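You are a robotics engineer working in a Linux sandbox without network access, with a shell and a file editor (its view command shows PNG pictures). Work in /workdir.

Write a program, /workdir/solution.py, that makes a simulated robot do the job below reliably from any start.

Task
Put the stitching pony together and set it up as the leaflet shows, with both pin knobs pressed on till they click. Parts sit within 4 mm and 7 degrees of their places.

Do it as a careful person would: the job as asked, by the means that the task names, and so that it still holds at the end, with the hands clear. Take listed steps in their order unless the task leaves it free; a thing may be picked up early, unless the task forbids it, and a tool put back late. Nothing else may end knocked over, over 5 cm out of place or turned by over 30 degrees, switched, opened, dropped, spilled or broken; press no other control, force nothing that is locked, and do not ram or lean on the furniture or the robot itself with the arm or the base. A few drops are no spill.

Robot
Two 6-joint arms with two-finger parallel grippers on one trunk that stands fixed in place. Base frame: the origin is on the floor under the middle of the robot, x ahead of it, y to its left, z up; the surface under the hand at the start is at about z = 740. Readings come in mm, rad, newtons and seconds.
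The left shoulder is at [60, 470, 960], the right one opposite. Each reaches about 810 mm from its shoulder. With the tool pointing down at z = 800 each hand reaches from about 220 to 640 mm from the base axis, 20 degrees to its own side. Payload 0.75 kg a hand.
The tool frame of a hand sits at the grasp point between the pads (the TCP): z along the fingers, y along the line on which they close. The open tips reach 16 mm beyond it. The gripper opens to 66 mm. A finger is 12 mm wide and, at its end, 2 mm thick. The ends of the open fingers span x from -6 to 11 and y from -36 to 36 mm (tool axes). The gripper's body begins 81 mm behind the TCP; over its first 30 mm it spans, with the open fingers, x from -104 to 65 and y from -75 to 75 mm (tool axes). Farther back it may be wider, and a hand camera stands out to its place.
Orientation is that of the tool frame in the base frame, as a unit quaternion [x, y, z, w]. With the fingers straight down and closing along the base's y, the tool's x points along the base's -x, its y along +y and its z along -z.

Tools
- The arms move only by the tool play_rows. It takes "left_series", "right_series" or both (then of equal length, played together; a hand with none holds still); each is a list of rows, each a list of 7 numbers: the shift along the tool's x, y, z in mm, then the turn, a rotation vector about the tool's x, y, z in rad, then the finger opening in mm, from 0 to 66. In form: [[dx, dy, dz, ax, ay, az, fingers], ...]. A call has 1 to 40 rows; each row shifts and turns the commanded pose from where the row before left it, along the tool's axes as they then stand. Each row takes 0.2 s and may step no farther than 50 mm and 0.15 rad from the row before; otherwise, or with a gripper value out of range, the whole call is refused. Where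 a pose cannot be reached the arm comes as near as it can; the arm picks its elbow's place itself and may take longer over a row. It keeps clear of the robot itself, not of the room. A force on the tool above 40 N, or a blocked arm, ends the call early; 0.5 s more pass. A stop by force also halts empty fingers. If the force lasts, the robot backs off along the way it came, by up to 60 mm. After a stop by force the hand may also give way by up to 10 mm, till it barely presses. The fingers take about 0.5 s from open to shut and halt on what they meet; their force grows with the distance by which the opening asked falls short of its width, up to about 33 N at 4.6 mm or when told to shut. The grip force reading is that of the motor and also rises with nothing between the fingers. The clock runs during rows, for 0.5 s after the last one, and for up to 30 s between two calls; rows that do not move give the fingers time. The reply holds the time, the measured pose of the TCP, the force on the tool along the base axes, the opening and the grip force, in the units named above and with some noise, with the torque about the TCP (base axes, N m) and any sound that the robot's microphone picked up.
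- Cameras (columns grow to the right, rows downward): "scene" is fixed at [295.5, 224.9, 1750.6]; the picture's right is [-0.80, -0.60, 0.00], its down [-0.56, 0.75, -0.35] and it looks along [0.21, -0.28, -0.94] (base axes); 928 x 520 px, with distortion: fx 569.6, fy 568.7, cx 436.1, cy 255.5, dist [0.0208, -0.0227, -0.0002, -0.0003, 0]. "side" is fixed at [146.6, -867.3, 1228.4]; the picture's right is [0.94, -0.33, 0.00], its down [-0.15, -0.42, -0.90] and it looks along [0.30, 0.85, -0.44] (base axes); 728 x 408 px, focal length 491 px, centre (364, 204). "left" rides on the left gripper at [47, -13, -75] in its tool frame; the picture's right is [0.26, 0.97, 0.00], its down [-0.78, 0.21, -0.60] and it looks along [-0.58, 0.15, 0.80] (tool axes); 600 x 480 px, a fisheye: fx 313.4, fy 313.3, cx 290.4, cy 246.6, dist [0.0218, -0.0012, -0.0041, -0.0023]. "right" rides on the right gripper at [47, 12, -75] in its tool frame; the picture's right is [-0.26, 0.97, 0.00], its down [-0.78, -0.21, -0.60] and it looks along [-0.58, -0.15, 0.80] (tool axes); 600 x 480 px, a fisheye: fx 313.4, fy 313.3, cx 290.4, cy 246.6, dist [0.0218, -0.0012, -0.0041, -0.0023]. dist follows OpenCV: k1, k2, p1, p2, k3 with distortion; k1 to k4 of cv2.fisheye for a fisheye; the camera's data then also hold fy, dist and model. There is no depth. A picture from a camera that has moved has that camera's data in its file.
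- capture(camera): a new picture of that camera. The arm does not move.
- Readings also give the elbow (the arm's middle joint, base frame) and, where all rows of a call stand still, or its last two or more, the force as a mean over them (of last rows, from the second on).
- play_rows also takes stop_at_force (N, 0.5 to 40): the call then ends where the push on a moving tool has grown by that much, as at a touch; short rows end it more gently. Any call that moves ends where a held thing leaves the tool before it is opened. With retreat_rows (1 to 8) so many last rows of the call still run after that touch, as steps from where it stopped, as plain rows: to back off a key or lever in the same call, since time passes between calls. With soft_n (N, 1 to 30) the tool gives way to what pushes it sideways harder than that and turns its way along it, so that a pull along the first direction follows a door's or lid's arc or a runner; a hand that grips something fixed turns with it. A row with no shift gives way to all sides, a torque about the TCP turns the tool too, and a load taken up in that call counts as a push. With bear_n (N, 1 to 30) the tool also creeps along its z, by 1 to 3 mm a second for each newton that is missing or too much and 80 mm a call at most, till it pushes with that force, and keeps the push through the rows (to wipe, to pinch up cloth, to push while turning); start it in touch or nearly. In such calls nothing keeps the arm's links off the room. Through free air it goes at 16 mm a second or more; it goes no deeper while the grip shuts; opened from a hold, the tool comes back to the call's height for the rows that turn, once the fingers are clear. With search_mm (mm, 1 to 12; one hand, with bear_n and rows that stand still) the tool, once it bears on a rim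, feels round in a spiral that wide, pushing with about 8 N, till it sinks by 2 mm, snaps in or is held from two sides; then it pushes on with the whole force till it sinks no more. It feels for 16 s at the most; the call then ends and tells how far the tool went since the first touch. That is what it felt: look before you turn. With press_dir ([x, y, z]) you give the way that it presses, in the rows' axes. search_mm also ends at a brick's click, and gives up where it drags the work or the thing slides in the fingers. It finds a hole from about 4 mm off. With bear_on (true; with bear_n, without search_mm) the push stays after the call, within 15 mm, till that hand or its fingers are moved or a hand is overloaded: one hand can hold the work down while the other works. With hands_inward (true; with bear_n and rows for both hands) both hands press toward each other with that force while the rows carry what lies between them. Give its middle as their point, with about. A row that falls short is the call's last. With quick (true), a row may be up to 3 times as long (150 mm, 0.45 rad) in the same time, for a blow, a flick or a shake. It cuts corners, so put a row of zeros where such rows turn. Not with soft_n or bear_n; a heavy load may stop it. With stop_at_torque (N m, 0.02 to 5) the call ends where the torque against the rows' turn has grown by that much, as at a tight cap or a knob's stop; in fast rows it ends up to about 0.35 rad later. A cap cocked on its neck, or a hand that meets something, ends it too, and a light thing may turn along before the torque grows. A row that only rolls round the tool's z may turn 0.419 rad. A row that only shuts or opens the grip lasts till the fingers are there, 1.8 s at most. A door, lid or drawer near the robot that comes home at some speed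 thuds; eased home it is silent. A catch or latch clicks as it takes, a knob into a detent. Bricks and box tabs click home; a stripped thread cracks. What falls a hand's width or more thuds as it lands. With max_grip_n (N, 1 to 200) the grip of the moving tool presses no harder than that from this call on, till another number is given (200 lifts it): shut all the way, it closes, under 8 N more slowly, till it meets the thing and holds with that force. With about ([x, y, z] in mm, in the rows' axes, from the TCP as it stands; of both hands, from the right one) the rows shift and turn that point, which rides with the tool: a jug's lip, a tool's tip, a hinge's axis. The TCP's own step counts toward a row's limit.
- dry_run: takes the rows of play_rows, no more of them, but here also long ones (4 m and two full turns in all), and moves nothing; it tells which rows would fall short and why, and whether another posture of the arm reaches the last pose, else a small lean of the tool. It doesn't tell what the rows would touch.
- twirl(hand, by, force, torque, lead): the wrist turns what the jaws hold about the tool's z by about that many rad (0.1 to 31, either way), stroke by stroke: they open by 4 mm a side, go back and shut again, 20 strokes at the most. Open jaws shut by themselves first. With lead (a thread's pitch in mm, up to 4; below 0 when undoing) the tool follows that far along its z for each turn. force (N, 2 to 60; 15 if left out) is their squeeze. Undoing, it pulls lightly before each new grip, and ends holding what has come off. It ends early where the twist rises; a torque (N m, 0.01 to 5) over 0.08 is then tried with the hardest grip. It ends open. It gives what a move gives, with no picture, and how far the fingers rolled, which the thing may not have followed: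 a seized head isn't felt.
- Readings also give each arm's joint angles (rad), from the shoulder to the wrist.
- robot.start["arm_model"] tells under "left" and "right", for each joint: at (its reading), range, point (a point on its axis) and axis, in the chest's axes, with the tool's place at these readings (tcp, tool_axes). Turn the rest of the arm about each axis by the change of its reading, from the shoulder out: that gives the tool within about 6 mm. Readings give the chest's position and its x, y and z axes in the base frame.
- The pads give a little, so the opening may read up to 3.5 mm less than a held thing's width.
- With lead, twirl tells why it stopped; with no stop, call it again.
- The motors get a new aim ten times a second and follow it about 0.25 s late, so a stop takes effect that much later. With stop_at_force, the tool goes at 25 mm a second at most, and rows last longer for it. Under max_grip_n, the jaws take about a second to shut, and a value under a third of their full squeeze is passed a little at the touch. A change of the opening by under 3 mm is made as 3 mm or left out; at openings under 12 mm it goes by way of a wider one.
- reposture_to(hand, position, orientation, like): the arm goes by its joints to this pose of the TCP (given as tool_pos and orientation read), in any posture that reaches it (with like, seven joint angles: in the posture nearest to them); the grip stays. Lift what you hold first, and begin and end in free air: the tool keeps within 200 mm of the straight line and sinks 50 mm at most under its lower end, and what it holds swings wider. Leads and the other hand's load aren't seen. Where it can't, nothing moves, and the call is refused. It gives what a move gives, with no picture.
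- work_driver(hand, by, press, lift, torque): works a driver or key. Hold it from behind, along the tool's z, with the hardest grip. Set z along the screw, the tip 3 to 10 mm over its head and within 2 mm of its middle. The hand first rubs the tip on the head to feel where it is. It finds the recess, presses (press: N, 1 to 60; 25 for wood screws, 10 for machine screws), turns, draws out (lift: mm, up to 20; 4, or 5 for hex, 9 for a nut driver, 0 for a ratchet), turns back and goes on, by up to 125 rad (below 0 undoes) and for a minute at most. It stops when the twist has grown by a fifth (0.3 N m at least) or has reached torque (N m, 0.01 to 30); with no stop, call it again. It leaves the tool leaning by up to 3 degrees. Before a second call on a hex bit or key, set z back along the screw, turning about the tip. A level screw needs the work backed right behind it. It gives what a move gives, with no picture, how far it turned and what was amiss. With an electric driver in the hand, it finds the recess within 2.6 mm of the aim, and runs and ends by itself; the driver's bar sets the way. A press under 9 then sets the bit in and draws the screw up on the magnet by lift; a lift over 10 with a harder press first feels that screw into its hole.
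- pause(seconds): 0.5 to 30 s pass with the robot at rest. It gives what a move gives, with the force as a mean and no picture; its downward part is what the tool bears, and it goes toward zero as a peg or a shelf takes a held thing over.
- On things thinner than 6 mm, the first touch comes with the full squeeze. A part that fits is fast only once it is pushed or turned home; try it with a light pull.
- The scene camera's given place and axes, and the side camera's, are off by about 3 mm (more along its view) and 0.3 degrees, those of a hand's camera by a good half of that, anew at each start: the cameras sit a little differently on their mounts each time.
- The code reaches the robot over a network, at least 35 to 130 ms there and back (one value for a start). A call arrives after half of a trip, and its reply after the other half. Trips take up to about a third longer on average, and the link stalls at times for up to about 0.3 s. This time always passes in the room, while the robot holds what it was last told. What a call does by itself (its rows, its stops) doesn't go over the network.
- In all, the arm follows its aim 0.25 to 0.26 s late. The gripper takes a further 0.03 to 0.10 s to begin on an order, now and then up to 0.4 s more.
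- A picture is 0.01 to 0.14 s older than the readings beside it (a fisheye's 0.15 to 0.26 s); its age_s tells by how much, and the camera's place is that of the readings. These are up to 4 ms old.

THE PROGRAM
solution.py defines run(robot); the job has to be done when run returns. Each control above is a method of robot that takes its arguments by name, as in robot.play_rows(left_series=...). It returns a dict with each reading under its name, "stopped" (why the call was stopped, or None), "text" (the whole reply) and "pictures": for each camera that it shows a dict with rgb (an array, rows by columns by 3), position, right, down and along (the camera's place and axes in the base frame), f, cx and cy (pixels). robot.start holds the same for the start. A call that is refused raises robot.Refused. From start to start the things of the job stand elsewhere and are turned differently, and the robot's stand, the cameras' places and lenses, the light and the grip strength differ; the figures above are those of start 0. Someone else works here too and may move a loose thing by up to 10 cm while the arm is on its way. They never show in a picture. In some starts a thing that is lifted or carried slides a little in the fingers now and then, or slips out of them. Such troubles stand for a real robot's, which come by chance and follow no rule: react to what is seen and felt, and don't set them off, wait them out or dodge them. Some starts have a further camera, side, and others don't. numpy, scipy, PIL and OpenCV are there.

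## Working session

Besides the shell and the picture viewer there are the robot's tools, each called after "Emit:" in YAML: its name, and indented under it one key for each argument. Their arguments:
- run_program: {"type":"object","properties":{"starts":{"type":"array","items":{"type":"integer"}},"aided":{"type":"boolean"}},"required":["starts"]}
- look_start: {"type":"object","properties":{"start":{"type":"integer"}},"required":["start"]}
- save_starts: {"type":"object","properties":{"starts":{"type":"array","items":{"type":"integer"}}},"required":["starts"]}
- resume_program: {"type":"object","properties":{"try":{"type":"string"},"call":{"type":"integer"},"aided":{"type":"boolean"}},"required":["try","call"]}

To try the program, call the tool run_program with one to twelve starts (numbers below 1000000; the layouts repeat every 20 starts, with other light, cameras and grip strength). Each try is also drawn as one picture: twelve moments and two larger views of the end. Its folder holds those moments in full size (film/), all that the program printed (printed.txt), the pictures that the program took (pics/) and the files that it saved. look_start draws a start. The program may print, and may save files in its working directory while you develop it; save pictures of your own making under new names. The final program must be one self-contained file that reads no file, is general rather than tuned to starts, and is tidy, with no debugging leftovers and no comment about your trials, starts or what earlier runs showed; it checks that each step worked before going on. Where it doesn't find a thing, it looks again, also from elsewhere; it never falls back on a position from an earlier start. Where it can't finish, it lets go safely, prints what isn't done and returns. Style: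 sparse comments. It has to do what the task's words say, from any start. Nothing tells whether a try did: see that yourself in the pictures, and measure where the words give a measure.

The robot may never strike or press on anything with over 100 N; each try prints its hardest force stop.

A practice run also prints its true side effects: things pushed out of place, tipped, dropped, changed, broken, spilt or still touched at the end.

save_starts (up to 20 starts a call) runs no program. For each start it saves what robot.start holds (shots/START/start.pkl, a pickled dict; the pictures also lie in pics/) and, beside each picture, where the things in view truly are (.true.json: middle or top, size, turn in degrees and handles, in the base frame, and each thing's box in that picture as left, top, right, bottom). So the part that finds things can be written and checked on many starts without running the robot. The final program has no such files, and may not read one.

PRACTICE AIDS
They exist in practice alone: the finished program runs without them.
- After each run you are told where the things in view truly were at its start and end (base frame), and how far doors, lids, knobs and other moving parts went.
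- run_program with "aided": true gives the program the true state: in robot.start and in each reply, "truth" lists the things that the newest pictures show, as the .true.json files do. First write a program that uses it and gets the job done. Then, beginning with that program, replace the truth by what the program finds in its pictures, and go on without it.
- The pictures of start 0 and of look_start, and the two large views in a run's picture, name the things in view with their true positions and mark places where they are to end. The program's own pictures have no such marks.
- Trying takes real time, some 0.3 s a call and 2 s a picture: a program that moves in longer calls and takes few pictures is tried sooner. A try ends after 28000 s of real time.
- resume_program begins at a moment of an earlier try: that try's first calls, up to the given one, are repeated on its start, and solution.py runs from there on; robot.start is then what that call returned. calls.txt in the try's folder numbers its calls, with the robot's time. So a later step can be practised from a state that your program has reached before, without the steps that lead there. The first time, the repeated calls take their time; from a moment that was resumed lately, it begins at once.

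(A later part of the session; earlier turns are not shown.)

```bash
cd /workdir && cat src/i_plan.py src/j_route.py src/k_look.py
```

```text
# ---------------------------------------------------------------- planning

HOP = 4.
BACK_OFF = 40.


def inverses(Ts):
    R = Ts[..., :3, :3].swapaxes(-1, -2)
    return poses(-(R @ Ts[..., :3, 3:])[..., 0], R)


def gaps(a, Ts, b, T, limit):
    """The distance, up to a limit, of shape a at each of many poses from shape b at T."""
    X = inv(T) @ Ts
    pairs, near, out = ((a, b, X), (b, a, inverses(X))), True, np.full(len(X), float(limit))
    for one, other, Y in pairs:
        apart = np.abs(Y[:, :3, :3] @ one.middle + Y[:, :3, 3] - other.middle)
        near = near & (apart < (np.abs(Y[:, :3, :3]) @ (one.hi - one.lo) + other.hi - other.lo) / 2 + limit).all(1)
    near = np.flatnonzero(near)
    for one, other, Y in pairs if len(near) else ():
        P = one.skin @ Y[near, :3, :3].transpose(0, 2, 1) + Y[near, None, :3, 3]
        i, j = np.nonzero(((P > other.lo - limit) & (P < other.hi + limit)).all(-1))
        np.minimum.at(out, near[i], other.distance(P[i, j]))
    return out


def heights(shape, Ts):
    return (Ts[..., 2, :3] @ shape.hull.T).min(-1) + Ts[..., 2, 3] - TABLE


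def finger_poses(tools, opening):
    return [(FINGERS[side], tools @ poses(np.multiply.outer(opening, EY * side / 2), np.zeros(np.shape(opening) + (1, 1)) + np.eye(3)))
            for side in (1, -1)]


class Room:
    """What an arm and its load have to keep clear of."""

    def __init__(self, scene, without=(), extra=()):
        self.bodies, self.extra = scene.bodies(without) + list(extra), list(extra)
        self.clutter = np.vstack([scene.clutter + EZ * z for z in (3, 14)])

    def gap(self, shape, Ts, limit, more=()):
        out = np.minimum(heights(shape, Ts), limit)
        for body, T in self.bodies + list(more):
            out = np.minimum(out, gaps(shape, Ts, body, T, limit))
        for k in np.flatnonzero(heights(shape, Ts) < 18 + limit) if len(self.clutter) else ():
            near = self.clutter[norm(self.clutter - apply(Ts[k], shape.middle)) < shape.radius + limit]
            if len(near):
                out[k] = min(out[k], shape.distance(apply(inv(Ts[k]), near)).min())
        return out

    def arm_gap(self, limb, q, opening, limit):
        """Clearance at each posture; the fingers may come closer to things than the rest."""
        upper, fore, tools = (limb.shoulder.T @ T for T in links(q + limb.joints.zeros))
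        fixed = [(PLATFORM, pose())]
        return np.min([self.gap(shape, Ts, limit, fixed) for shape, Ts in finger_poses(tools, opening)] + [
            self.gap(PALM, tools, limit + 3, fixed) - 3, self.gap(FORE_LINK, fore, limit + 10, fixed) - 10] + [
            gaps(UPPER_LINK, upper, shape, T, limit + 10) - 10 for shape, T in self.extra], 0)


class Grasps:
    """Ways to pinch a thing: tool poses in its frame, with their widths and drawbacks."""

    def __init__(self, T, width, cost):
        self.T, self.width, self.cost = np.array(T), np.array(width), np.array(cost)


@functools.cache
def all_grasps(kind):
    rows = []
    for axis, width, middles in kind.pinches:
        for y, a, depth in itertools.product((axis, -axis), np.arange(48) * np.pi / 24, (3, 12)):
            z = rot(axis * a) @ np.roll(axis, 1)
            R = np.c_[np.cross(y, z), y, z]
            rows += [(pose(middle - R @ [3, 0, depth], R), width) for middle in middles]
    G, width, shape = np.array([row[0] for row in rows]), np.array([row[1] for row in rows]), kind.shape
    pad = grid((-1, 3, 7), (-1, 1), (-4, 2, 7, 11, 15))[None].repeat(len(G), 0)
    pad[:, :, 1] *= width[:, None] / 2 - 2.6
    pad = pad @ G[:, :3, :3].transpose(0, 2, 1) + G[:, None, :3, 3]
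    cover = (shape.distance(pad.reshape(-1, 3)) < 0).reshape(len(G), -1).mean(1)
    keep = (cover > .3) & (gaps(PALM, G, shape, pose(), 8) > 6)
    for back in (0, 15, 30):
        for finger_shape, Ts in finger_poses(G @ pose(-EZ * back), width + 3):
            keep[keep] = gaps(finger_shape, Ts[keep], shape, pose(), 1) > 0
    lever = norm(G[:, :3, :3] @ [3, 0, 7] + G[:, :3, 3] - shape.centre)
    return Grasps(G[keep], width[keep], (2.5 * (1 - cover) ** 2 + (lever / 70) ** 2)[keep])


def strain(q, least=.02):
    """The cost of postures near the limits, the stretched elbow and the straight wrist."""
    room = slack(q)
    cost = (np.maximum(.8 - q[..., 2], 0) * 3) ** 2 + (np.maximum(.55 - q[..., 4], 0) * 4) ** 2 + np.maximum(.2 - room, 0) * 4
    return np.where(room > least, cost, np.inf)


class Station:
    """A pose of a thing, with the cost there of each hand, symmetry and grasp."""

    def __init__(self, scene, kind, T, room, way=EZ * 30, spare=7., charge=0., seat=None, short=0., grasps=None):
        self.scene, self.kind, self.T, self.room, self.way, self.spare = scene, kind, T, room, way, spare
        self.charge, self.seat, self.short, self.grasps = charge, seat, short, grasps or all_grasps(kind)
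        self.margin, self.least = (-1.5, -.01) if grasps else (1.5, .02)
        self.opening = np.minimum(self.grasps.width + 2 * spare, OPEN)
        tools = (T @ kind.alike)[:, None] @ self.grasps.T
        self.cost = np.full((2,) + tools.shape[:2], np.inf, np.float32)
        self.checked = np.zeros(self.cost.shape, bool)
        low = np.min([heights(shape, Ts) for shape, Ts in finger_poses(tools, self.opening)], 0)
        able = (low > self.margin) & (heights(PALM, tools) > self.margin + 3) & (tools[..., 2, 2] < .32 - self.least)
        for h, limb in enumerate(scene.limbs.values()):
            near = able & (norm(tools[..., :3, 3] - HAND_LENGTH * tools[..., :3, 2] - limb.origin) < 615)
            cost = np.max([strain(limb.posture(Ts), self.least) for Ts in self.stops(tools[near])[:3]], 0)
            self.cost[h][near] = cost + .25 * (1 + tools[near][:, 2, 2])

    def stops(self, tools):
        return [tools, tools @ pose(-EZ * BACK_OFF), pose(self.way) @ tools, pose(self.way / 2) @ tools]

    def twin(self, h, g):
        """The symmetry of the thing that suits a hand and grasp best."""
        return self.kind.alike[self.cost[h, :, g].argmin()]

    def held_as(self, grasp, width, hand):
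        """This station for one grasp that a hand already has; None if it can't be served so."""
        own = Station(self.scene, self.kind, self.T, self.room, self.way, self.spare, self.charge, self.seat, self.short,
                      Grasps([grasp], [width], [0.]))
        own.cost[1 - HANDS.index(hand)] = np.inf
        return own if own.best() else None

    def best(self):
        """The cheapest hand and grasp that is free of collisions, or None."""
        while np.isfinite(self.cost).any():
            h, _, g = np.unravel_index((self.cost + self.grasps.cost).argmin(), self.cost.shape)
            if not self.check(h, g, self.grasps.cost):
                return h, g
        return None

    def check(self, h, g, rest):
        """Tests for collisions the most promising untested entries, if this one is among them."""
        if self.checked[h, self.cost[h, :, g].argmin(), g]:
            return False
        total = np.where(self.checked[h], np.inf, self.cost[h] + rest)
        total[self.cost[h, :, g].argmin(), g] = -1
        best = np.argsort(total, axis=None)[:30]
        s, g = np.unravel_index(best[np.isfinite(total.ravel()[best])], total.shape)
        limb, gap = self.scene.limbs[HANDS[h]], np.full(len(s), 8.)
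        for k, Ts in enumerate(self.stops(self.T @ self.kind.alike[s] @ self.grasps.T[g])):
            i = np.flatnonzero(gap > self.margin)
            opening = (self.opening if k < 2 else self.grasps.width)[g[i]]
            if len(i):
                gap[i] = np.minimum(gap[i], self.room.arm_gap(limb, limb.posture(Ts[i]), opening, 8))
        self.cost[h, s, g] += np.where(gap > self.margin, (8 - gap) ** 2 / 14, np.inf)
        self.checked[h, s, g] = True
        return True


class Hop:
    """One hand takes a thing from one station to another."""

    def __init__(self, start, end, h, g, cost):
        self.start, self.end, self.hand, self.cost = start, end, HANDS[h], cost
        self.grasp, self.width, self.opening = start.twin(h, g) @ start.grasps.T[g], start.grasps.width[g], start.opening[g]


def chain(start, goals, relays=(), most=3, ceiling=np.inf, direct=True):
    """The cheapest series of hops from the start to one of the goals, set down at relays in between."""
    stations = [start, *goals, *relays]
    C = np.array([s.cost.min(1).ravel() for s in stations])
    own = np.tile(start.grasps.cost, 2).astype(np.float32) + HOP
    charge = np.float32([s.charge for s in stations])
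    final = np.where([s in goals for s in stations], charge, np.inf).astype(np.float32)
    for _ in range(400):
        U, V = [final], []
        for level in range(most):
            if level == most - 1 and not direct:
                U[-1][np.isfinite(final)] = np.inf
            V.append((C + U[-1][:, None]).min(0) + own)
            U.append(np.minimum(final, np.r_[np.inf, ((C + V[-1]).min(1) + charge)[1:]].astype(np.float32)))
        cost = (C[0] + V[-1]).min() + start.charge
        if not cost < ceiling:
            return None
        hops, s, sure = [], 0, True
        for level in reversed(range(most)):
            k = (C[s] + V[level]).argmin()
            t = (C[:, k] + U[level]).argmin()
            h, g = divmod(k, len(own) // 2)
            for i, rest in ((s, V[level]), (t, C[s] + own)):
                if stations[i].check(h, g, rest.reshape(2, -1)[h]):
                    C[i], sure = stations[i].cost.min(1).ravel(), False
            hops.append(Hop(stations[s], stations[t], h, g, cost))
            s = t
            if stations[t] in goals:
                break
        if sure:
            return hops
    return None


def free_places(scene, kind, room, rests):
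    """Poses on free parts of the table in which a thing can be set down, each with a charge for its risks."""
    cell = 4.
    free = np.uint8(scene.inset(grid(np.arange(0, 1000, cell), np.arange(-800, 800, cell), 0)) > 20).reshape(250, 400)
    for shape, T in room.bodies:
        cv2.fillConvexPoly(free, cv2.convexHull(np.int32(apply(T, shape.hull)[:, 1::-1] / cell + (200, 0))), 0)
    free[tuple(np.int32(scene.unsafe[:, :2] / cell + (0, 200)).T)] = 0
    space = cv2.distanceTransform(cv2.erode(free, np.ones((2, 2), np.uint8)), cv2.DIST_L2, 5) * cell
    wobble = np.array([min((.3 / tipping(kind.shape, T)) ** 2, 20) for T in rests])
    k = RNG.choice(len(rests), 5000, p=1 / (1 + wobble) / (1 / (1 + wobble)).sum())
    Ts = poses(RNG.uniform((250, -520, TABLE), (640, 520, TABLE), (len(k), 3)), spin(2, RNG.uniform(0, 7, len(k)))) @ rests[k]
    P = np.int32((kind.shape.skin[::3] @ Ts[:, :3, :3].transpose(0, 2, 1) + Ts[:, None, :3, 3])[..., :2] / cell) + (0, 200)
    clear = space[P[..., 0], P[..., 1]].min(1)
    fit = np.flatnonzero(clear > RNG.uniform(10, 35, len(k)))
    fit = fit[np.argsort(np.abs(Ts[fit, 1, 3]) / 500 + RNG.uniform(0, 1, len(fit)))]
    return Ts[fit], wobble[k[fit]] + 12 / clear[fit] + 20 / scene.inset(Ts[fit, :3, 3])


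def relay_stations(scene, kind, room):
    Ts, charges = free_places(scene, kind, room, np.array([T for T in kind.rests if not kind.turned or abs(T[2, 2]) > .99]))
    count = int(np.clip(4e5 / len(kind.alike) / len(all_grasps(kind).T), 40, 260))
    return [Station(scene, kind, T, room, charge=charge) for T, charge in zip(Ts[:count], charges)]


def tipping(shape, T):
    """The tilt at which a thing at rest falls over."""
    foot, centre = apply(T, shape.hull), apply(T, shape.centre)
    foot = cv2.convexHull(np.float32(foot[foot[:, 2] < foot[:, 2].min() + .05, :2]))
    return max(np.arctan2(cv2.pointPolygonTest(foot, (float(centre[0]), float(centre[1])), True), centre[2]), .01)
def route(room, limb, a, b, opening, load=None, margin=24.):
    """The corners of a clear way from posture a to posture b, with a load (shape, pose in the tool) or none."""
    def clearance(Q):
        gap = room.arm_gap(limb, Q, opening, margin)
        return gap if load is None else np.minimum(gap, room.gap(load[0], limb.tool_at(Q) @ load[1], margin, [(PLATFORM, pose())]))

    def marks(Q):
        return (limb.tool_at(Q)[:, :3] @ np.array([[0, 0, 1e2, -1e2], [1e2, -1e2, 0, 0], [0, 0, 0, 0], [1, 1, 1, 1]])).reshape(len(Q), -1) / 2

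    def clear(u, v):
        Q = np.linspace(u, v, int(norm(np.diff(marks(np.linspace(u, v, 9)), axis=0)).sum() / 14) + 3)[1:-1]
        need = np.minimum((spare + .2 * norm(marks(Q)[:, None] - marks(ends))).min(1), margin)
        return all((clearance(Q[k::3]) >= need[k::3] - 1e-6).all() for k in range(min(3, len(Q))))

    ends = np.array([a, b])
    spare = clearance(ends) - 2
    if clear(a, b):
        return [b]
    raised = []
    for T in limb.tool_at(ends):
        inward = unit((limb.origin - T[:3, 3]) * [1, 1, 0])
        raised += [limb.posture(shifted(T, EZ * up + inward * pull - T[:3, 2] * back)) for up, pull, back in (
            (0, 0, 45), (50, 0, 0), (30, 0, 80), (120, 0, 0), (110, 80, 0), (200, 60, 0), (230, 160, 0))]
    raised = np.array(raised + [PARK[limb.hand]])
    pairs = raised[RNG.integers(len(raised), size=(2, 40))]
    mixed = pairs[0] + (pairs[1] - pairs[0]) * RNG.uniform(size=(40, 6)) + RNG.normal(size=(40, 6)) * .1
    nodes = np.vstack([raised, mixed])
    nodes = nodes[slack(nodes) > 0]
    nodes = np.vstack([ends, nodes[clearance(nodes) >= np.minimum(spare.min() + 8, margin) - 1e-6]])
    length, tested = norm((nodes[:, None] - nodes) * [3, 3, 2, 1, 1, .7]) + .25, set()
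    for _ in range(120):
        before = dijkstra(length, indices=0, return_predecessors=True)[1]
        if before[1] < 0:
            break
        path = [1]
        while path[0]:
            path.insert(0, before[path[0]])
        for i, j in zip(path, path[1:]):
            if (i, j) not in tested and not clear(nodes[i], nodes[j]):
                length[i, j] = length[j, i] = 0
                break
            tested.add((i, j))
        else:
            return list(nodes[path[1:]])
    return None


def vantages(room, limb, watched, blockers, across=None, near=None, far=1.):
    """Postures, best first, from which a hand's camera sees the watched points, if it can at right angles to across."""
    target = watched.mean(0)
    spots = grid(np.array([170, 230, 310]) * far, np.arange(24) * np.pi / 12, np.array([12, 25, 40, 60]) * DEG)
    ways = (spin(2, spots[:, 1]) @ spin(1, -spots[:, 2]))[:, :, 0]
    eyes = target + ways * spots[:, :1]
    Q = limb.posture(limb.gazes(target, eyes, np.arange(12) * np.pi / 6))
    cost = .5 * strain(Q) + .15 * norm(Q - (limb.joints.q if near is None else near)) + (spots[:, :1] / 250) ** 2
    cost += 0 if across is None else 4 * (ways @ across)[:, None] ** 2
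    for k in np.flatnonzero(np.isfinite(cost).any(1)):
        cost[k] += 6 * (cast(blockers, eyes[k], unit(watched - eyes[k]))[0] < norm(watched - eyes[k])).mean()
    order = np.argsort(cost, axis=None)[:np.isfinite(cost).sum()]
    for first in range(0, min(len(order), 400), 20):
        some = Q.reshape(-1, 6)[order[first:first + 20]]
        yield from some[room.arm_gap(limb, some, OPEN, 30) > 28]


def touches(room, limb, spots, way, opening, moves, count=1500):
    """Tool poses, best first, in which the fingertips press on one of the spots along way and can make the moves."""
    R = Rotation.from_quat(RNG.normal(size=(count * 8, 4))).as_matrix()
    R = R[(R[:, :, 2] @ way > .15) & (R[:, 2, 2] < .1)][:count]
    if opening:
        y = unit(np.cross(way, np.cross(R[:, :, 1], way)))
        x = unit(np.cross(y, R[:, :, 2]))
        R = np.stack([x, y, np.cross(x, y)], -1)
    corner = TIP + EX * 5.15 * np.clip(10 * R[:, :, 0] @ way, -1, 1)[:, None]
    Ts = poses(spots[RNG.integers(len(spots), size=len(R))] - (R @ corner[:, :, None])[..., 0], R)
    Q = np.array([limb.posture(move @ Ts) for move in moves])
    cost = strain(Q, 0).max(0) + 1.5 * (1 - R[:, :, 2] @ way) ** 2 + 2 * norm(Q[0] - Q[-1])
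    order = np.argsort(cost)[:np.isfinite(cost).sum()][:240]
    gap = np.min([room.arm_gap(limb, q[order], opening, 8) for q in Q], 0) if len(order) else np.zeros(0)
    cost = (cost[order] + (8 - gap) ** 2 / 14)[gap > 1]
    return Ts[order[gap > 1][np.argsort(cost)]], np.sort(cost)
# ---------------------------------------------------------------- getting about and looking

TOUR = [((390, 130, 1070), (480, 0), -40), ((320, 120, 1050), (340, 40), 0), ((400, 340, 1060), (430, 300), -90),
        ((520, 230, 1070), (630, 110), 20), ((520, 430, 1040), (500, 170), -120), ((280, 340, 1020), (500, 150), -20)]


class Watcher(Rig):
    def room(self, arm, extra=()):
        return Room(self.scene, [arm.held], self.other(arm).limb.solids() + list(extra))

    def go(self, arm, q):
        """Takes an arm to a posture by a clear way; False if there is none."""
        load = arm.held and (arm.held.shape, arm.held.T)
        opening = arm.limb.width if arm.held else max(arm.opening, arm.limb.width)
        for margin in (24, 12, 5) if slack(q) > -.04 else ():
            corners = route(self.room(arm), arm.limb, arm.q, q, opening, load, margin)
            if corners:
                arm.travel(corners, (.7 if arm.held else 1) * (.6 if margin < 20 else 1))
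                return True
        return False

    def reach(self, arm, T):
        if not self.go(arm, arm.posture(T)):
            raise Trouble('no clear way for the %s arm' % arm.hand)

    def park(self, *arms):
        for arm in arms or list(self.arms.values()) * 2:
            if np.abs(arm.q - PARK[arm.hand]).max() > .1:
                self.go(arm, PARK[arm.hand])

    def tour(self, raised=0.):
        """Pictures of the whole table, from the fixed cameras and from both hands."""
        self.park()
        shots = [self.shoot(name) for name in self.fixed_cameras]
        for hand, arm in self.arms.items():
            side, arm.opening = np.array([1, 1 if hand == 'left' else -1, 1]), OPEN
            for eye, target, heading in TOUR:
                Ts = arm.limb.gazes(np.r_[target, TABLE] * side, eye * side + EZ * raised, np.arange(36) * np.pi / 18)[0]
                Q = arm.limb.posture(Ts)
                q = Q[np.argmax(-Ts[:, :3, 0] @ (rz(heading * DEG)[:, 0] * side) - 10 * (slack(Q) < 0))]
                if self.room(arm).arm_gap(arm.limb, q[None], OPEN, 25)[0] > 20 and self.go(arm, q):
                    shots.append(self.shoot(hand))
            self.park(arm)
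        return shots

    def survey(self):
        for arm in sorted(self.arms.values(), key=lambda arm: -arm.tool[2, 3]):
            arm.synchronise()
            arm.travel([arm.posture(shifted(arm.tool, EZ * max(0, 1010 - arm.tool[2, 3]))), PARK[arm.hand]])
        for raised in (0, 30, 60):
            shots = self.tour(raised)
            if self.scene.calibrate(shots):
                self.scene.chart(shots)
                return True
        return False

    def look(self, name, things, shot=None):
        """Takes a picture and follows the things in it; gives those that were seen."""
        shot, seen = shot or self.shoot(name), []
        for thing in dict.fromkeys(things):
            note(before := thing.pose)
            fit = self.scene.track(shot, thing, thing.mishaps())
            note('    look', name, thing.kind.name, fit and (fit.good, fit.level, fit.share, int(fit.points), fit.surprise), between(before, thing.pose) * np.repeat([1, 1 / DEG], 3))
            seen += [thing] if fit and fit.good else []
        note(shot)
        return seen

    def peer(self, arm, watched, things=(), keep_off=(), **wishes):
        """Brings an empty hand to where its camera sees the watched points; False if it can't."""
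        arm.opening = OPEN
        blockers = self.scene.bodies(things) + self.other(arm).limb.solids()
        places = vantages(self.room(arm, keep_off), arm.limb, watched, blockers, **wishes)
        return any(self.go(arm, q) for q in itertools.islice(places, 4))

    def nearest(self, spot):
        return sorted(self.arms.values(), key=lambda arm: norm(arm.limb.origin - spot))

    def examine(self, thing, arm=None, near=None, views=1):
        """Has a hand look at a thing from nearby, from other sides if need be; True if it is there."""
        arm, sight, seen = arm or self.nearest(thing.middle)[0], None, 0
        self.park(self.other(arm))
        for _ in range(views + 1):
            if seen < views and self.peer(arm, apply(thing.pose, thing.shape.face[:16]), [thing], across=sight, near=near):
                seen += thing in self.look(arm.hand, [self.scene.base, thing.parent or thing, thing])
                sight = unit(thing.middle - arm.limb.camera.pose[:3, 3])
        return seen > 0

    def glance(self):
        """Checks in the fixed pictures that things are still where they were."""
        shots = [self.shoot(name) for name in self.fixed_cameras]
        for thing in [self.scene.base, self.scene.rack, self.scene.tray] + self.scene.parts:
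            marks = [self.scene.presence(shot, thing) for shot in shots if thing.found]
            if np.isfinite(marks).any() and np.nanmax(marks) < .3 and not thing.doubted:
                note('MISSING', thing.kind.name, marks)
                thing.doubted = True
                if not self.examine(thing):
                    thing.lose()

    def find_again(self, thing):
        """Searches for a thing round where it last was, and then all over the table."""
        scene, last = self.scene, thing.middle
        self.park()
        shots = [self.shoot(name) for name in self.fixed_cameras]
        hint = scene.seek(thing, shots, last, 140, True, .3) or scene.seek(thing, shots, anyhow=True, enough=.45)
        spot, thing.found, sight = thing.middle if hint else np.r_[last[:2], TABLE + 20], False, None
        note('HINT', thing.kind.name, hint, thing.merit, spot)
        for arm in self.nearest(spot)[:1] * 2 + self.nearest(spot)[1:]:
            self.park(self.other(arm))
            unknown = [(UNKNOWN, pose(np.r_[spot[:2], TABLE]))]
            if self.peer(arm, spot + grid((-25, 25), (-25, 25), 0), keep_off=unknown, across=sight, far=1.3):
                shots.append(self.shoot(arm.hand))
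                self.look(arm.hand, [scene.base] * scene.base.found, shots[-1])
                sight = unit(spot - shots[-1].pose[:3, 3])
        thing.found = hint
        if not scene.seek(thing, shots, spot, 140, True, .58):
            note('TOUR', thing.kind.name, thing.merit)
            shots += self.tour(20)
            any(scene.seek(thing, shots, anyhow=anyhow, enough=enough) for anyhow, enough in ((False, .6), (True, .55), (True, .4)))
        note('FOUND', thing.kind.name, thing.found, thing.merit, thing.middle, thing.pose[2, :3])
        thing.searches += 1
```

```bash
cd /workdir && cat src/l_handle.py src/z_main.py; cat dev/wrap.py dev/build.py dev/L.sh dev/ed.py dev/show.py
```

```text
# ---------------------------------------------------------------- handling the parts

def foremost(thing, way):
    """The middle of the end of a thing that points along way."""
    P = apply(thing.pose, thing.shape.skin)
    return P[P @ way > (P @ way).max() - 1.2].mean(0)


def has_moved(thing, T, shift=4., turn=6.):
    distance, turned = thing.kind.apart(T, thing.T)
    return distance > shift or turned > turn * DEG


class Worker(Watcher):
    def fetch(self, thing, hop):
        """Picks a thing up, unless a close look shows that it needs another plan."""
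        arm, planned = self.arms[hop.hand], thing.T
        grasp = inv(thing.pose) @ hop.start.T @ hop.grasp

        def tool(back):
            return thing.pose @ grasp @ pose(-EZ * back)
        there = self.examine(thing, arm, arm.posture(tool(BACK_OFF)))
        if not there and not thing.searches:
            thing.lose()
        if not thing.found or has_moved(thing, planned, 3, 4):
            return
        arm.opening = hop.opening
        thing.shunned.append(grasp)
        self.reach(arm, tool(BACK_OFF))
        shot = self.shoot(arm.hand)
        if thing not in self.look(arm.hand, [self.scene.base, thing], shot) and self.scene.presence(shot, thing) < .4:
            thing.lose()
        if not thing.found or has_moved(thing, planned, 6, 8):
            thing.shunned.pop()
            return
        arm.glide(tool(22))
        self.look(arm.hand, [thing])
        arm.settle(tool(20), within=1.5, axis=arm.tool[:3, 2], tries=4)
        arm.glide(tool(0))
        arm.settle(tool(0), within=1.2, tries=3)
        self.look(arm.hand, [thing])
        self.take_hold(arm, thing, hop)
        self.look(arm.hand, [thing])
        arm.glide(shifted(arm.tool, hop.start.way), 6, still=1)
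        self.look(arm.hand, [thing])
        note('  lifted', arm.limb.width, between(grasp, inv(thing.T)) * np.repeat([1, 1 / DEG], 3))

    def take_hold(self, arm, thing, hop):
        """Shuts the fingers on a thing, which lines up between them."""
        arm.grip(0.)
        note('  gripped', arm.limb.width, hop.width)
        if abs(arm.limb.width + 1 - hop.width) > 4.5:
            raise Trouble('missed the %s' % thing.kind.name)
        arm.held, arm.hold, arm.goal, thing.searches, thing.doubted = thing, arm.limb.width, hop.end, 0, False
        middle, axis = apply(hop.grasp, PAD), hop.grasp[:3, 1]
        across = arm.tool[:3, 1] @ thing.pose[:3, :3]
        spin_to = np.arctan2(across[1], across[0]) - np.arctan2(axis[1], axis[0]) if thing.kind.turned else 0
        thing.attach(arm.limb.tool, pose(R=rz(spin_to)))
        thing.loosen(spread_of(thing.T, (.8, 3, .8), (4, 2, 4), middle))
        R = turn_onto(thing.T[:3, :3] @ axis, EY) @ thing.T[:3, :3]
        X = pose(apply(thing.T, middle) * [1, 0, 1] - R @ middle, R)
        self.scene.correct(thing, arm.limb.tool, X, np.linalg.inv(spread_of(X, (1e3, .3, 1e3), (1, 1e3, 1), middle)))

    def deliver(self, arm):
        """Takes what a hand holds to its goal or, if it can't, to a free place."""
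        thing, goal = arm.held, arm.goal
        station = goal and goal.held_as(inv(thing.T), arm.hold, arm.hand) or self.refuge(arm)
        note('  deliver', thing.kind.name, 'seat' if station.seat else 'relay', station.T[:3, 3], station.T[2, :3])
        thing.attach(thing.parent, inv(station.twin(HANDS.index(arm.hand), 0)))
        arm.goal, grip = None, thing.T
        for extra in (30, 0):
            T = shifted(station.T, station.way + extra * unit(station.way)) @ inv(thing.T)
            if not extra:
                self.reach(arm, T)
            elif slack(arm.posture(T)) < 0 or station.room.arm_gap(arm.limb, arm.posture(T)[None], arm.hold, 8)[0] < 5:
                continue
            else:
                self.go(arm, arm.posture(T))
            self.look(arm.hand, [self.scene.base, thing])
            if has_moved(thing, grip, 5, 6):
                arm.goal = goal
                return
        self.insert(arm, station) if station.seat else self.set_down(arm, station)
        if goal and not arm.held:
            del thing.shunned[-1:]

    def refuge(self, arm):
        thing, room = arm.held, Room(self.scene, [arm.held])
        Ts, charges = free_places(self.scene, thing.kind, room, np.array(thing.kind.rests))
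        charges = charges + norm(Ts[:, :3, 3] - thing.middle) / 150 + 10 * (thing.kind.turned & (np.abs(Ts[:, 2, 2]) < .99))
        grasp = Grasps([inv(thing.T)], [arm.hold], [0.])
        for k in np.argsort(charges)[:1200]:
            station = Station(self.scene, thing.kind, Ts[k], room, grasps=grasp).held_as(grasp.T[0], arm.hold, arm.hand)
            if station and station.cost.min() < 4 + 3 * RNG.exponential():
                return station
        raise Trouble('no place to put the %s down' % thing.kind.name)

    def feed(self, arm, tool, point, out, steps, firm):
        """Moves the tool in through the steps, until something holds it back by more than firm (mm)."""
        for s in steps:
            arm.glide(tool(s), 3)
            note('  feed', s, arm.miss(tool(s), point), arm.force)
            if arm.miss(tool(s), point) @ out > firm:
                break

    def let_go(self, arm, opening):
        thing = arm.held
        arm.follow(np.array([arm.q]))
        arm.held = None
        thing.attach(thing.seat and self.scene.base)
        arm.grip(opening)
        arm.glide(arm.tool @ pose(-EZ * BACK_OFF), still=1)

    def set_down(self, arm, station):
        thing = arm.held

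        def tool(s):
            return shifted(station.T, EZ * s) @ inv(thing.T)
        arm.glide(tool(5))
        point = apply(inv(arm.tool), foremost(thing, -EZ))
        self.feed(arm, tool, point, EZ, [1, -2.5, -5, -8], 3)
        note('  down', between(station.T, thing.pose) * np.repeat([1, 1 / DEG], 3))
        self.let_go(arm, station.opening[0])
        rest = resting(thing.kind, thing.pose, 30, 30)
        thing.put(thing.pose if rest is None else rest, None, 2.5, 3)
        if thing not in self.look(arm.hand, [thing]) and not self.examine(thing, arm):
            thing.lose()

    def insert(self, arm, station):
        """Feeds the held part into its seat under the eyes of both hands, and lets it go there."""
        thing, seat, base, other = arm.held, station.seat, self.scene.base, self.other(arm)
        things, out = [base, seat.host.thing if seat.host else base, thing], unit(station.way)

        def tool(s):
            return shifted(seat.place(base, s), offset) @ inv(thing.T)

        def look():
            for name in cameras:
                self.look(name, things)
            return seat.gauge(base, thing.pose)
        offset, grip, firm = np.zeros(3), thing.T, 5
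        P = apply(thing.pose, thing.shape.skin)
        lead = P[P @ out < (P @ out).min() + 25]
        lead = lead[::1 + len(lead) // 16]
        sweep = [solid for T in (tool(seat.travel), tool(station.short), tool(station.short) @ pose(-EZ * BACK_OFF))
                 for solid in arm.limb.solids(q=arm.posture(T))]
        sight = unit(lead.mean(0) - arm.limb.camera.pose[:3, 3])
        cameras = [arm.hand] + [other.hand] * self.peer(other, np.vstack([lead, lead - 14 * out]), things, sweep, across=sight)
        left, aside, _ = look()
        try:
            for attempt in range(7):
                point = apply(inv(arm.tool), foremost(thing, -out))
                if left > seat.travel - 3.5 or aside > 5:
                    arm.glide(tool(seat.travel + 6), 4)
                    if has_moved(thing, grip, 8, 9):
                        arm.goal = station
                        return
                    offset = np.cross(out, np.cross(out, RNG.normal(size=3)))
                    offset = unit(offset) * min(max(attempt - 1, 0), 2)
                    look()
                    note('  doubt', np.sqrt(np.diag(thing.doubt(things[1]))) * np.repeat([1, 1 / DEG], 3))
                    arm.settle(tool(seat.travel + 2.5), point, .7, out)
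                    steps = np.r_[seat.travel - np.array([1, 4.5, 8]), np.arange(seat.travel - 15, station.short, -8)]
                elif left > station.short + 1.5 and firm < 12 and seat.clicked:
                    steps, firm = np.arange(left - 4, station.short - 8, -5), firm + 4
                else:
                    break
                self.feed(arm, tool, point, out, np.r_[steps, station.short - 2.5][np.r_[steps > station.short - 9, True]], firm)
                left, aside, tilt = look()
                note('  gauge', left, aside, tilt / DEG)
            else:
                raise Trouble('the %s does not go in' % thing.kind.name)
            if not seat.clicked:
                self.press_on(arm, seat, tool(0), point, out)
                left, aside, _ = look()
        except Trouble:
            if arm.holds():
                arm.glide(tool(seat.travel + 10), 4)
            raise
        seat.thing, thing.seat = thing, seat
        self.let_go(arm, station.opening[0])
        thing.forget(spread_of(thing.T, 1.2 + .6 * abs(left * seat.out[2]) * np.abs(seat.out), 2, thing.shape.middle))
        seen = [thing in self.look(name, things) for name in cameras]
        note('  SEATED', thing.kind.name, seen, np.array(seat.gauge(base, thing.pose)) * [1, 1, 1 / DEG], between(seat.T, thing.T) * np.repeat([1, 1 / DEG], 3))
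        if not any(seen) and not self.examine(thing):
            thing.lose()

    def press_on(self, arm, seat, T, point, out):
        """Presses ever harder until the catch clicks."""
        self.heard = ''
        for force in range(6, 36, 4):
            arm.press(T, point, -out * force)
            note('  press', force, arm.miss(T, point), arm.force)
            if 'click' in self.heard:
                seat.clicked = True
                break
        arm.press(arm.tool, point, -out)

    def shove(self, seat):
        """Pushes a part home with the fingertips."""
        thing, base = seat.thing, self.scene.base
        out, left = base.pose[:3, :3] @ seat.out, max(seat.gauge(base, thing.pose)[0], 0)
        spot, moves, options = foremost(thing, out), [pose(out * 16), pose(), pose(-out * left)], []
        for arm in self.arms.values():
            Ts, costs = touches(Room(self.scene, [thing]), arm.limb, spot[None], -out, seat.straddle, moves)
            clear = Room(self.scene).arm_gap(arm.limb, arm.posture(pose(out * 4) @ Ts), seat.straddle, 8) > 2
            options += [(cost, arm, T) for cost, T in zip(costs[clear][:1], Ts[clear])]
        if not options:
            raise Trouble('no way to push the %s home' % thing.kind.name)
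        _, arm, T = min(options, key=lambda option: option[0])
        touch, point = inv(thing.pose) @ T, apply(inv(T), spot)
        note('  shove', arm.hand, left, T[:3, 2])
        self.park(self.other(arm))
        arm.opening = seat.straddle
        self.reach(arm, shifted(T, out * 16))
        self.look(arm.hand, [base, thing])
        T = thing.pose @ touch

        def tool(s):
            return shifted(T, out * (s - left))
        arm.settle(tool(left + 5), point, 1., out)
        self.feed(arm, tool, point, out, np.r_[np.arange(left, 0, -7), -2, -5, -9], 5 + 7 * out[2])
        if not seat.clicked:
            self.press_on(arm, seat, tool(0), point, out)
        went = np.clip(-arm.miss(T, point) @ out, 0, left)
        thing.T = shifted(thing.T, -seat.out * went)
        thing.loosen(spread_of(thing.T, 1 + 2 * np.abs(seat.out), 1.5, thing.shape.middle))
        arm.glide(tool(left - went + 20), still=1)
        self.look(arm.hand, [base, thing])

    def recover(self):
        """Takes stock after a trouble, and draws the empty hands back."""
        for arm in self.arms.values():
            if arm.held and not arm.holds():
                arm.held.lose()
                arm.held = arm.goal = None
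            if not arm.held and np.abs(arm.q - PARK[arm.hand]).max() > .1:
                if arm.limb.width > arm.opening + 4:
                    arm.grip(min(arm.limb.width + 10, OPEN))
                Ts = [arm.tool] + [shifted(arm.tool, 45 * unit(EZ * up - arm.tool[:3, 2])) for up in (0, 1, 9)]
                Q = arm.posture(np.array(Ts))
                k = np.argmax(self.room(arm).arm_gap(arm.limb, Q, arm.limb.width, 30) - 100 * (slack(Q) < -.04) - [5, 0, 3, 6])
                if k:
                    arm.glide(Ts[k], still=1)
# ---------------------------------------------------------------- the job

class Job(Worker):
    def __init__(self, robot):
        super().__init__(robot)
        self.steps, self.surveyed, self.inspected, self.current = leaflet_steps(), False, False, None
        self.seats = [seat for step in self.steps for seat in step]

    def start_station(self, thing, room):
        way, base = EZ * 30, self.scene.base
        for seat in self.seats:
            left, aside, tilt = seat.gauge(base, thing.pose)
            if seat.kind is thing.kind and -5 < left < seat.travel and aside < 6 and tilt < 15 * DEG:
                way = base.pose[:3, :3] @ seat.out * (seat.travel + 10 - left)
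        station = Station(self.scene, thing.kind, thing.pose, room, way)
        for G in thing.shunned:
            D = inv(G) @ thing.kind.alike[:, None] @ station.grasps.T
            station.cost += 4 * np.exp(-(norm(D[..., :3, 3]) / 15) ** 2 - (3 - np.trace(D[..., :3, :3], axis1=2, axis2=3)) * 4)
        return station

    def seat_stations(self, seats, room):
        base = self.scene.base
        return [Station(self.scene, seat.kind, seat.place(base), room, base.pose[:3, :3] @ seat.out * (seat.travel + 10), 3.,
                        seat=seat) for seat in seats]

    def plan(self, thing, seats):
        room = Room(self.scene, [thing])
        start, goals = self.start_station(thing, room), self.seat_stations(seats, room)
        if not start.best():
            return None
        return chain(start, goals, most=1, ceiling=9) or chain(start, goals, relay_stations(self.scene, thing.kind, room))

    def fill(self, seats):
        """Makes one move toward filling one of the seats."""
        things = [thing for thing in self.scene.parts if not thing.seat and any(seat.kind is thing.kind for seat in seats)]
        plans = [(self.plan(thing, [seat for seat in seats if seat.kind is thing.kind]), thing) for thing in things if thing.found]
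        hops, thing = min(plans, key=lambda plan: plan[0][0].cost if plan[0] else np.inf, default=(None, None))
        if hops:
            note('PLAN', thing.kind.name, [hop.hand for hop in hops], hops[0].cost, 'grasp', hops[0].grasp[:3, 3], hops[0].grasp[:3, 2], hops[0].width)
            return self.fetch(thing, hops[0])
        for thing in things:
            if not thing.found:
                return self.find_again(thing)
        raise Trouble('no way to place the %s' % things[0].kind.name)

    def is_home(self, seat):
        left, aside, tilt = seat.gauge(self.scene.base, seat.thing.pose)
        fussy = seat.mends < 2
        return seat.clicked and np.hypot(left, aside) < (2.5 if fussy else 3.8) and tilt < (4.5 if fussy else 6.5) * DEG

    def mend(self, seat):
        thing = seat.thing
        seat.mends += 1
        there = self.examine(thing, views=2)
        left, aside, tilt = seat.gauge(self.scene.base, thing.pose)
        note('MEND', thing.kind.name, there, left, aside, tilt / DEG)
        if not there:
            thing.lose()
        elif self.is_home(seat):
            return
        elif aside < 4 and tilt < 12 * DEG and left < seat.travel and seat.mends % 4:
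            self.shove(seat)
        else:
            thing.unseat()

    def advance(self):
        """Makes one more move of the job; False when nothing is left."""
        if not self.surveyed:
            self.surveyed = self.survey()
            return self.surveyed
        for arm in self.arms.values():
            if arm.held:
                self.deliver(arm)
                return True
        self.glance()
        for thing in self.scene.things:
            if not thing.found and not thing.searches:
                self.find_again(thing)
        for step in self.steps:
            for seat in step:
                if seat.thing and not self.is_home(seat):
                    self.current, self.inspected = seat, False
                    self.mend(seat)
                    return True
            seats = [seat for seat in step if not seat.thing]
            if seats:
                self.current, self.inspected = seats[0], False
                self.fill(seats)
                return True
        if not self.inspected:
            self.inspect()
            self.inspected = True
            return True
        return False

    def inspect(self):
        """Looks the finished pony over from several sides."""
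        base, seen = self.scene.base, set()
        for x, z in ((-128, 60), (-40, 80), (0, 160), (110, 50)):
            spot = apply(base.pose, (x, 0, z))
            arm = self.nearest(spot)[0]
            self.park(self.other(arm))
            if self.peer(arm, spot + grid((-15, 15), (-15, 15), 25), self.scene.parts):
                seen.update(self.look(arm.hand, [base] + [seat.thing for seat in self.seats]))
        for thing in self.scene.parts:
            note('FINAL', thing.kind.name, thing in seen, np.array(thing.seat.gauge(base, thing.pose)) * [1, 1, 1 / DEG])
            if thing not in seen:
                self.examine(thing)

    def work(self):
        shaken = False
        for _ in range(160):
            try:
                if shaken:
                    shaken = False
                    self.recover()
                if not self.advance():
                    break
            except Trouble as trouble:
                note('TROUBLE', trouble)
                shaken = True
                if self.current:
                    self.current.troubles += 1
                    if self.current.troubles > 7:
                        break
        self.finish()

    def finish(self):
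        try:
            self.recover()
            for arm in self.arms.values():
                if arm.held:
                    arm.goal = None
                    self.deliver(arm)
            self.park()
        except Trouble as trouble:
            print('Could not clear away:', trouble)
        undone = [seat.kind.name for seat in self.seats if not (seat.thing and self.is_home(seat))]
        print('Not done: ' + ', '.join(undone) if undone else 'The stitching pony is set up.')


def run(robot):
    Job(robot).work()
# ---- dev wrapper
import pickle as _pk, time as _time, json as _json, os as _os, traceback as _tb
np.set_printoptions(suppress=True, precision=2, linewidth=220, floatmode='fixed')
_S = dict(calls=0, pics=0, t=0.)
def _f(x):
    if isinstance(x, (float, np.floating)): return '%.2f' % x
    if isinstance(x, np.ndarray): return '[' + ' '.join('%.1f' % v for v in x.ravel()) + ']'
    if isinstance(x, (tuple, list)): return '(' + ' '.join(map(_f, x)) + ')'
    return str(x).replace('\n', '|')
_KINDS = {k: v for k, v in globals().items() if isinstance(v, Kind)}
_FIX = {**_KINDS, **{k + '.shape': v.shape for k, v in _KINDS.items()}, 'PALM': PALM, 'UNK': UNKNOWN, 'UL': UPPER_LINK, 'FL': FORE_LINK, 'F1': FINGER_SHADOWS[1], 'F2': FINGER_SHADOWS[-1]}
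_FIX.update({'class.' + k: v for k, v in list(globals().items()) if isinstance(v, type) and v.__module__ == Kind.__module__})
class _P(_pk.Pickler):
    ids = {id(v): k for k, v in _FIX.items()}
    def persistent_id(self, o): return 'robot' if isinstance(o, _Robot) else self.ids.get(id(o))
class _U(_pk.Unpickler):
    def persistent_load(self, k): return _S.get('robot') if k == 'robot' else _FIX[k]
def note(*a):
    if isinstance(a[0], np.ndarray): return
    if isinstance(a[0], Shot):
        s = a[0]; s.refresh()
        with open('shots.pkl', 'ab') as f: _P(f).dump(dict(n=s.number, call=_S['calls'], name=s.name, pose=s.pose, bodies=s.world.bodies(), blockers=s.blockers))
        return
    with open('log.txt', 'a') as f: f.write('%d/%d %s\n' % (_S['calls'], _S['pics'], ' '.join(map(_f, a))))
class _Robot:
    def __init__(self, r): self.r, self.start, self.Refused = r, r.start, r.Refused
    def __getattr__(self, name):
        def call(**k):
            _S['calls'] += 1
            out = getattr(self.r, name)(**k)
            if name == 'capture':
                _S['pics'] += 1
                p = dict(out['pictures'][k['camera']]); ok, buf = cv2.imencode('.png', p.pop('rgb'), [cv2.IMWRITE_PNG_COMPRESSION, 1])
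                _os.makedirs('my', exist_ok=True); _pk.dump((p, buf), open('my/%d.pkl' % _S['pics'], 'wb'))
            else:
                _S['t'] = out.get('t', _S['t'])
                odd = [l for l in out['text'].split('\n') if not l.startswith(('t:', 'left_', 'right_', 'chest', 'left joints', 'right joints', 'stopped'))]
                if odd or out['stopped']: note('  TEXT', out['stopped'], odd)
            return out
        return call
_shoot = Rig.shoot
def _shoot2(self, name):
    s = _shoot(self, name); s.number = _S['pics']; return s
Rig.shoot = _shoot2
_advance = Job.advance
def _advance2(self):
    if not any(a.held for a in self.arms.values()):
        with open('snap%d.pkl' % _S['calls'], 'wb') as f: _P(f).dump((self, {k: _S[k] for k in ('calls', 'pics')}))
    note('== advance', 'cpu', _time.process_time(), 't', _S['t'])
    if _CFG.get('seats') is not None and sum(t.seat is not None for t in self.scene.parts) >= _CFG['seats']: return False
    return _advance(self)
Job.advance = _advance2
_run = run
def run(robot):
    global _CFG, Job
    cv2.setNumThreads(1)
    _CFG = _json.load(open('/workdir/dev/cfg.json'))
    _S['robot'] = robot = _Robot(robot)
    if _CFG.get('resume'):
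        job, st = _U(open(_CFG['resume'], 'rb')).load(); _S.update(st)
        job.take(robot.start); Job = lambda r: job
    import builtins; builtins.print = lambda *a: note('PRINT', *a)
    try: _run(robot)
    except Exception: note('CRASH', _tb.format_exc()[-1500:])
    note('== end', 'cpu', _time.process_time(), 't', _S['t'])
"""build.py [final] [key=value ...]"""
import glob,sys,json,re
def source(): return '\n\n'.join(open(f).read().rstrip('\n')+'\n' for f in sorted(glob.glob('/workdir/src/[a-z]_*.py')))
if __name__=='__main__':
    s=source()
    if 'final' in sys.argv: s=re.sub(r'(?m)^ *note\(.*\n','',s)
    else:
        s='import os; os.environ["OMP_NUM_THREADS"]=os.environ["OPENBLAS_NUM_THREADS"]="1"\n'+s+''.join(open('/workdir/dev/'+a[4:]).read() for a in sys.argv if a.startswith('exp='))+open('/workdir/dev/wrap.py').read()
        json.dump({k:(int(v) if v.isdigit() else v) for k,v in (a.split('=') for a in sys.argv[1:])},open('/workdir/dev/cfg.json','w'))
    compile(s,'solution.py','exec'); open('/workdir/solution.py','w').write(s)
#!/bin/bash
# L.sh run : the main events of a log
grep -hE "PLAN|SEATED|TROUBLE|CRASH|MEND|MISSING|HINT|FOUND|TOUR|TEXT|PRINT|== end|FINAL|STAGE|SLIDE" /workdir/runs/$1/log.txt | cut -c1-${2:-170}
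def sub(f,a,b,n=1):
    f='/workdir/src/'+f if not f.startswith('/') else f
    s=open(f).read(); assert s.count(a)>=1,(f,a); assert n==0 or s.count(a)==1,('many',f,a); open(f,'w').write(s.replace(a,b))
def cut(f,a,b,new):
    f='/workdir/src/'+f
    s=open(f).read(); i=s.index(a); j=s.index(b,i+1) if b else len(s); open(f,'w').write(s[:i]+new+s[j:])
"""show.py run n[:cx,cy,half] ... -> v/a.png"""
from sv import *
import sys
run=glob.glob('/workdir/runs/'+sys.argv[1]+'*')[0]; R=records(run); ims=[]
for a in sys.argv[2:]:
    raw=a.endswith('r'); a=a.rstrip('r'); n,_,box=a.partition(':'); n=int(n); d=R.get(n); v=View('x',picture(run,n))
    k=1. if not box else 300/int(box.split(',')[2])
    if d: v.pose,v.blockers=d['pose'],d['blockers']
    im=draw(v,d['bodies'] if d and not raw else [],k)
    if box:
        cx,cy,h=map(int,box.split(',')); x0,y0=max(int((cx-h)*k),0),max(int((cy-.8*h)*k),0); im=im[y0:y0+480,x0:x0+600].copy()
    cv2.putText(im,str(n),(5,20),0,.7,(0,255,255),2); ims.append(im)
sheet(ims,min(len(ims),3),'/workdir/v/a.png',(600,480) if len(ims)>1 else None)
```

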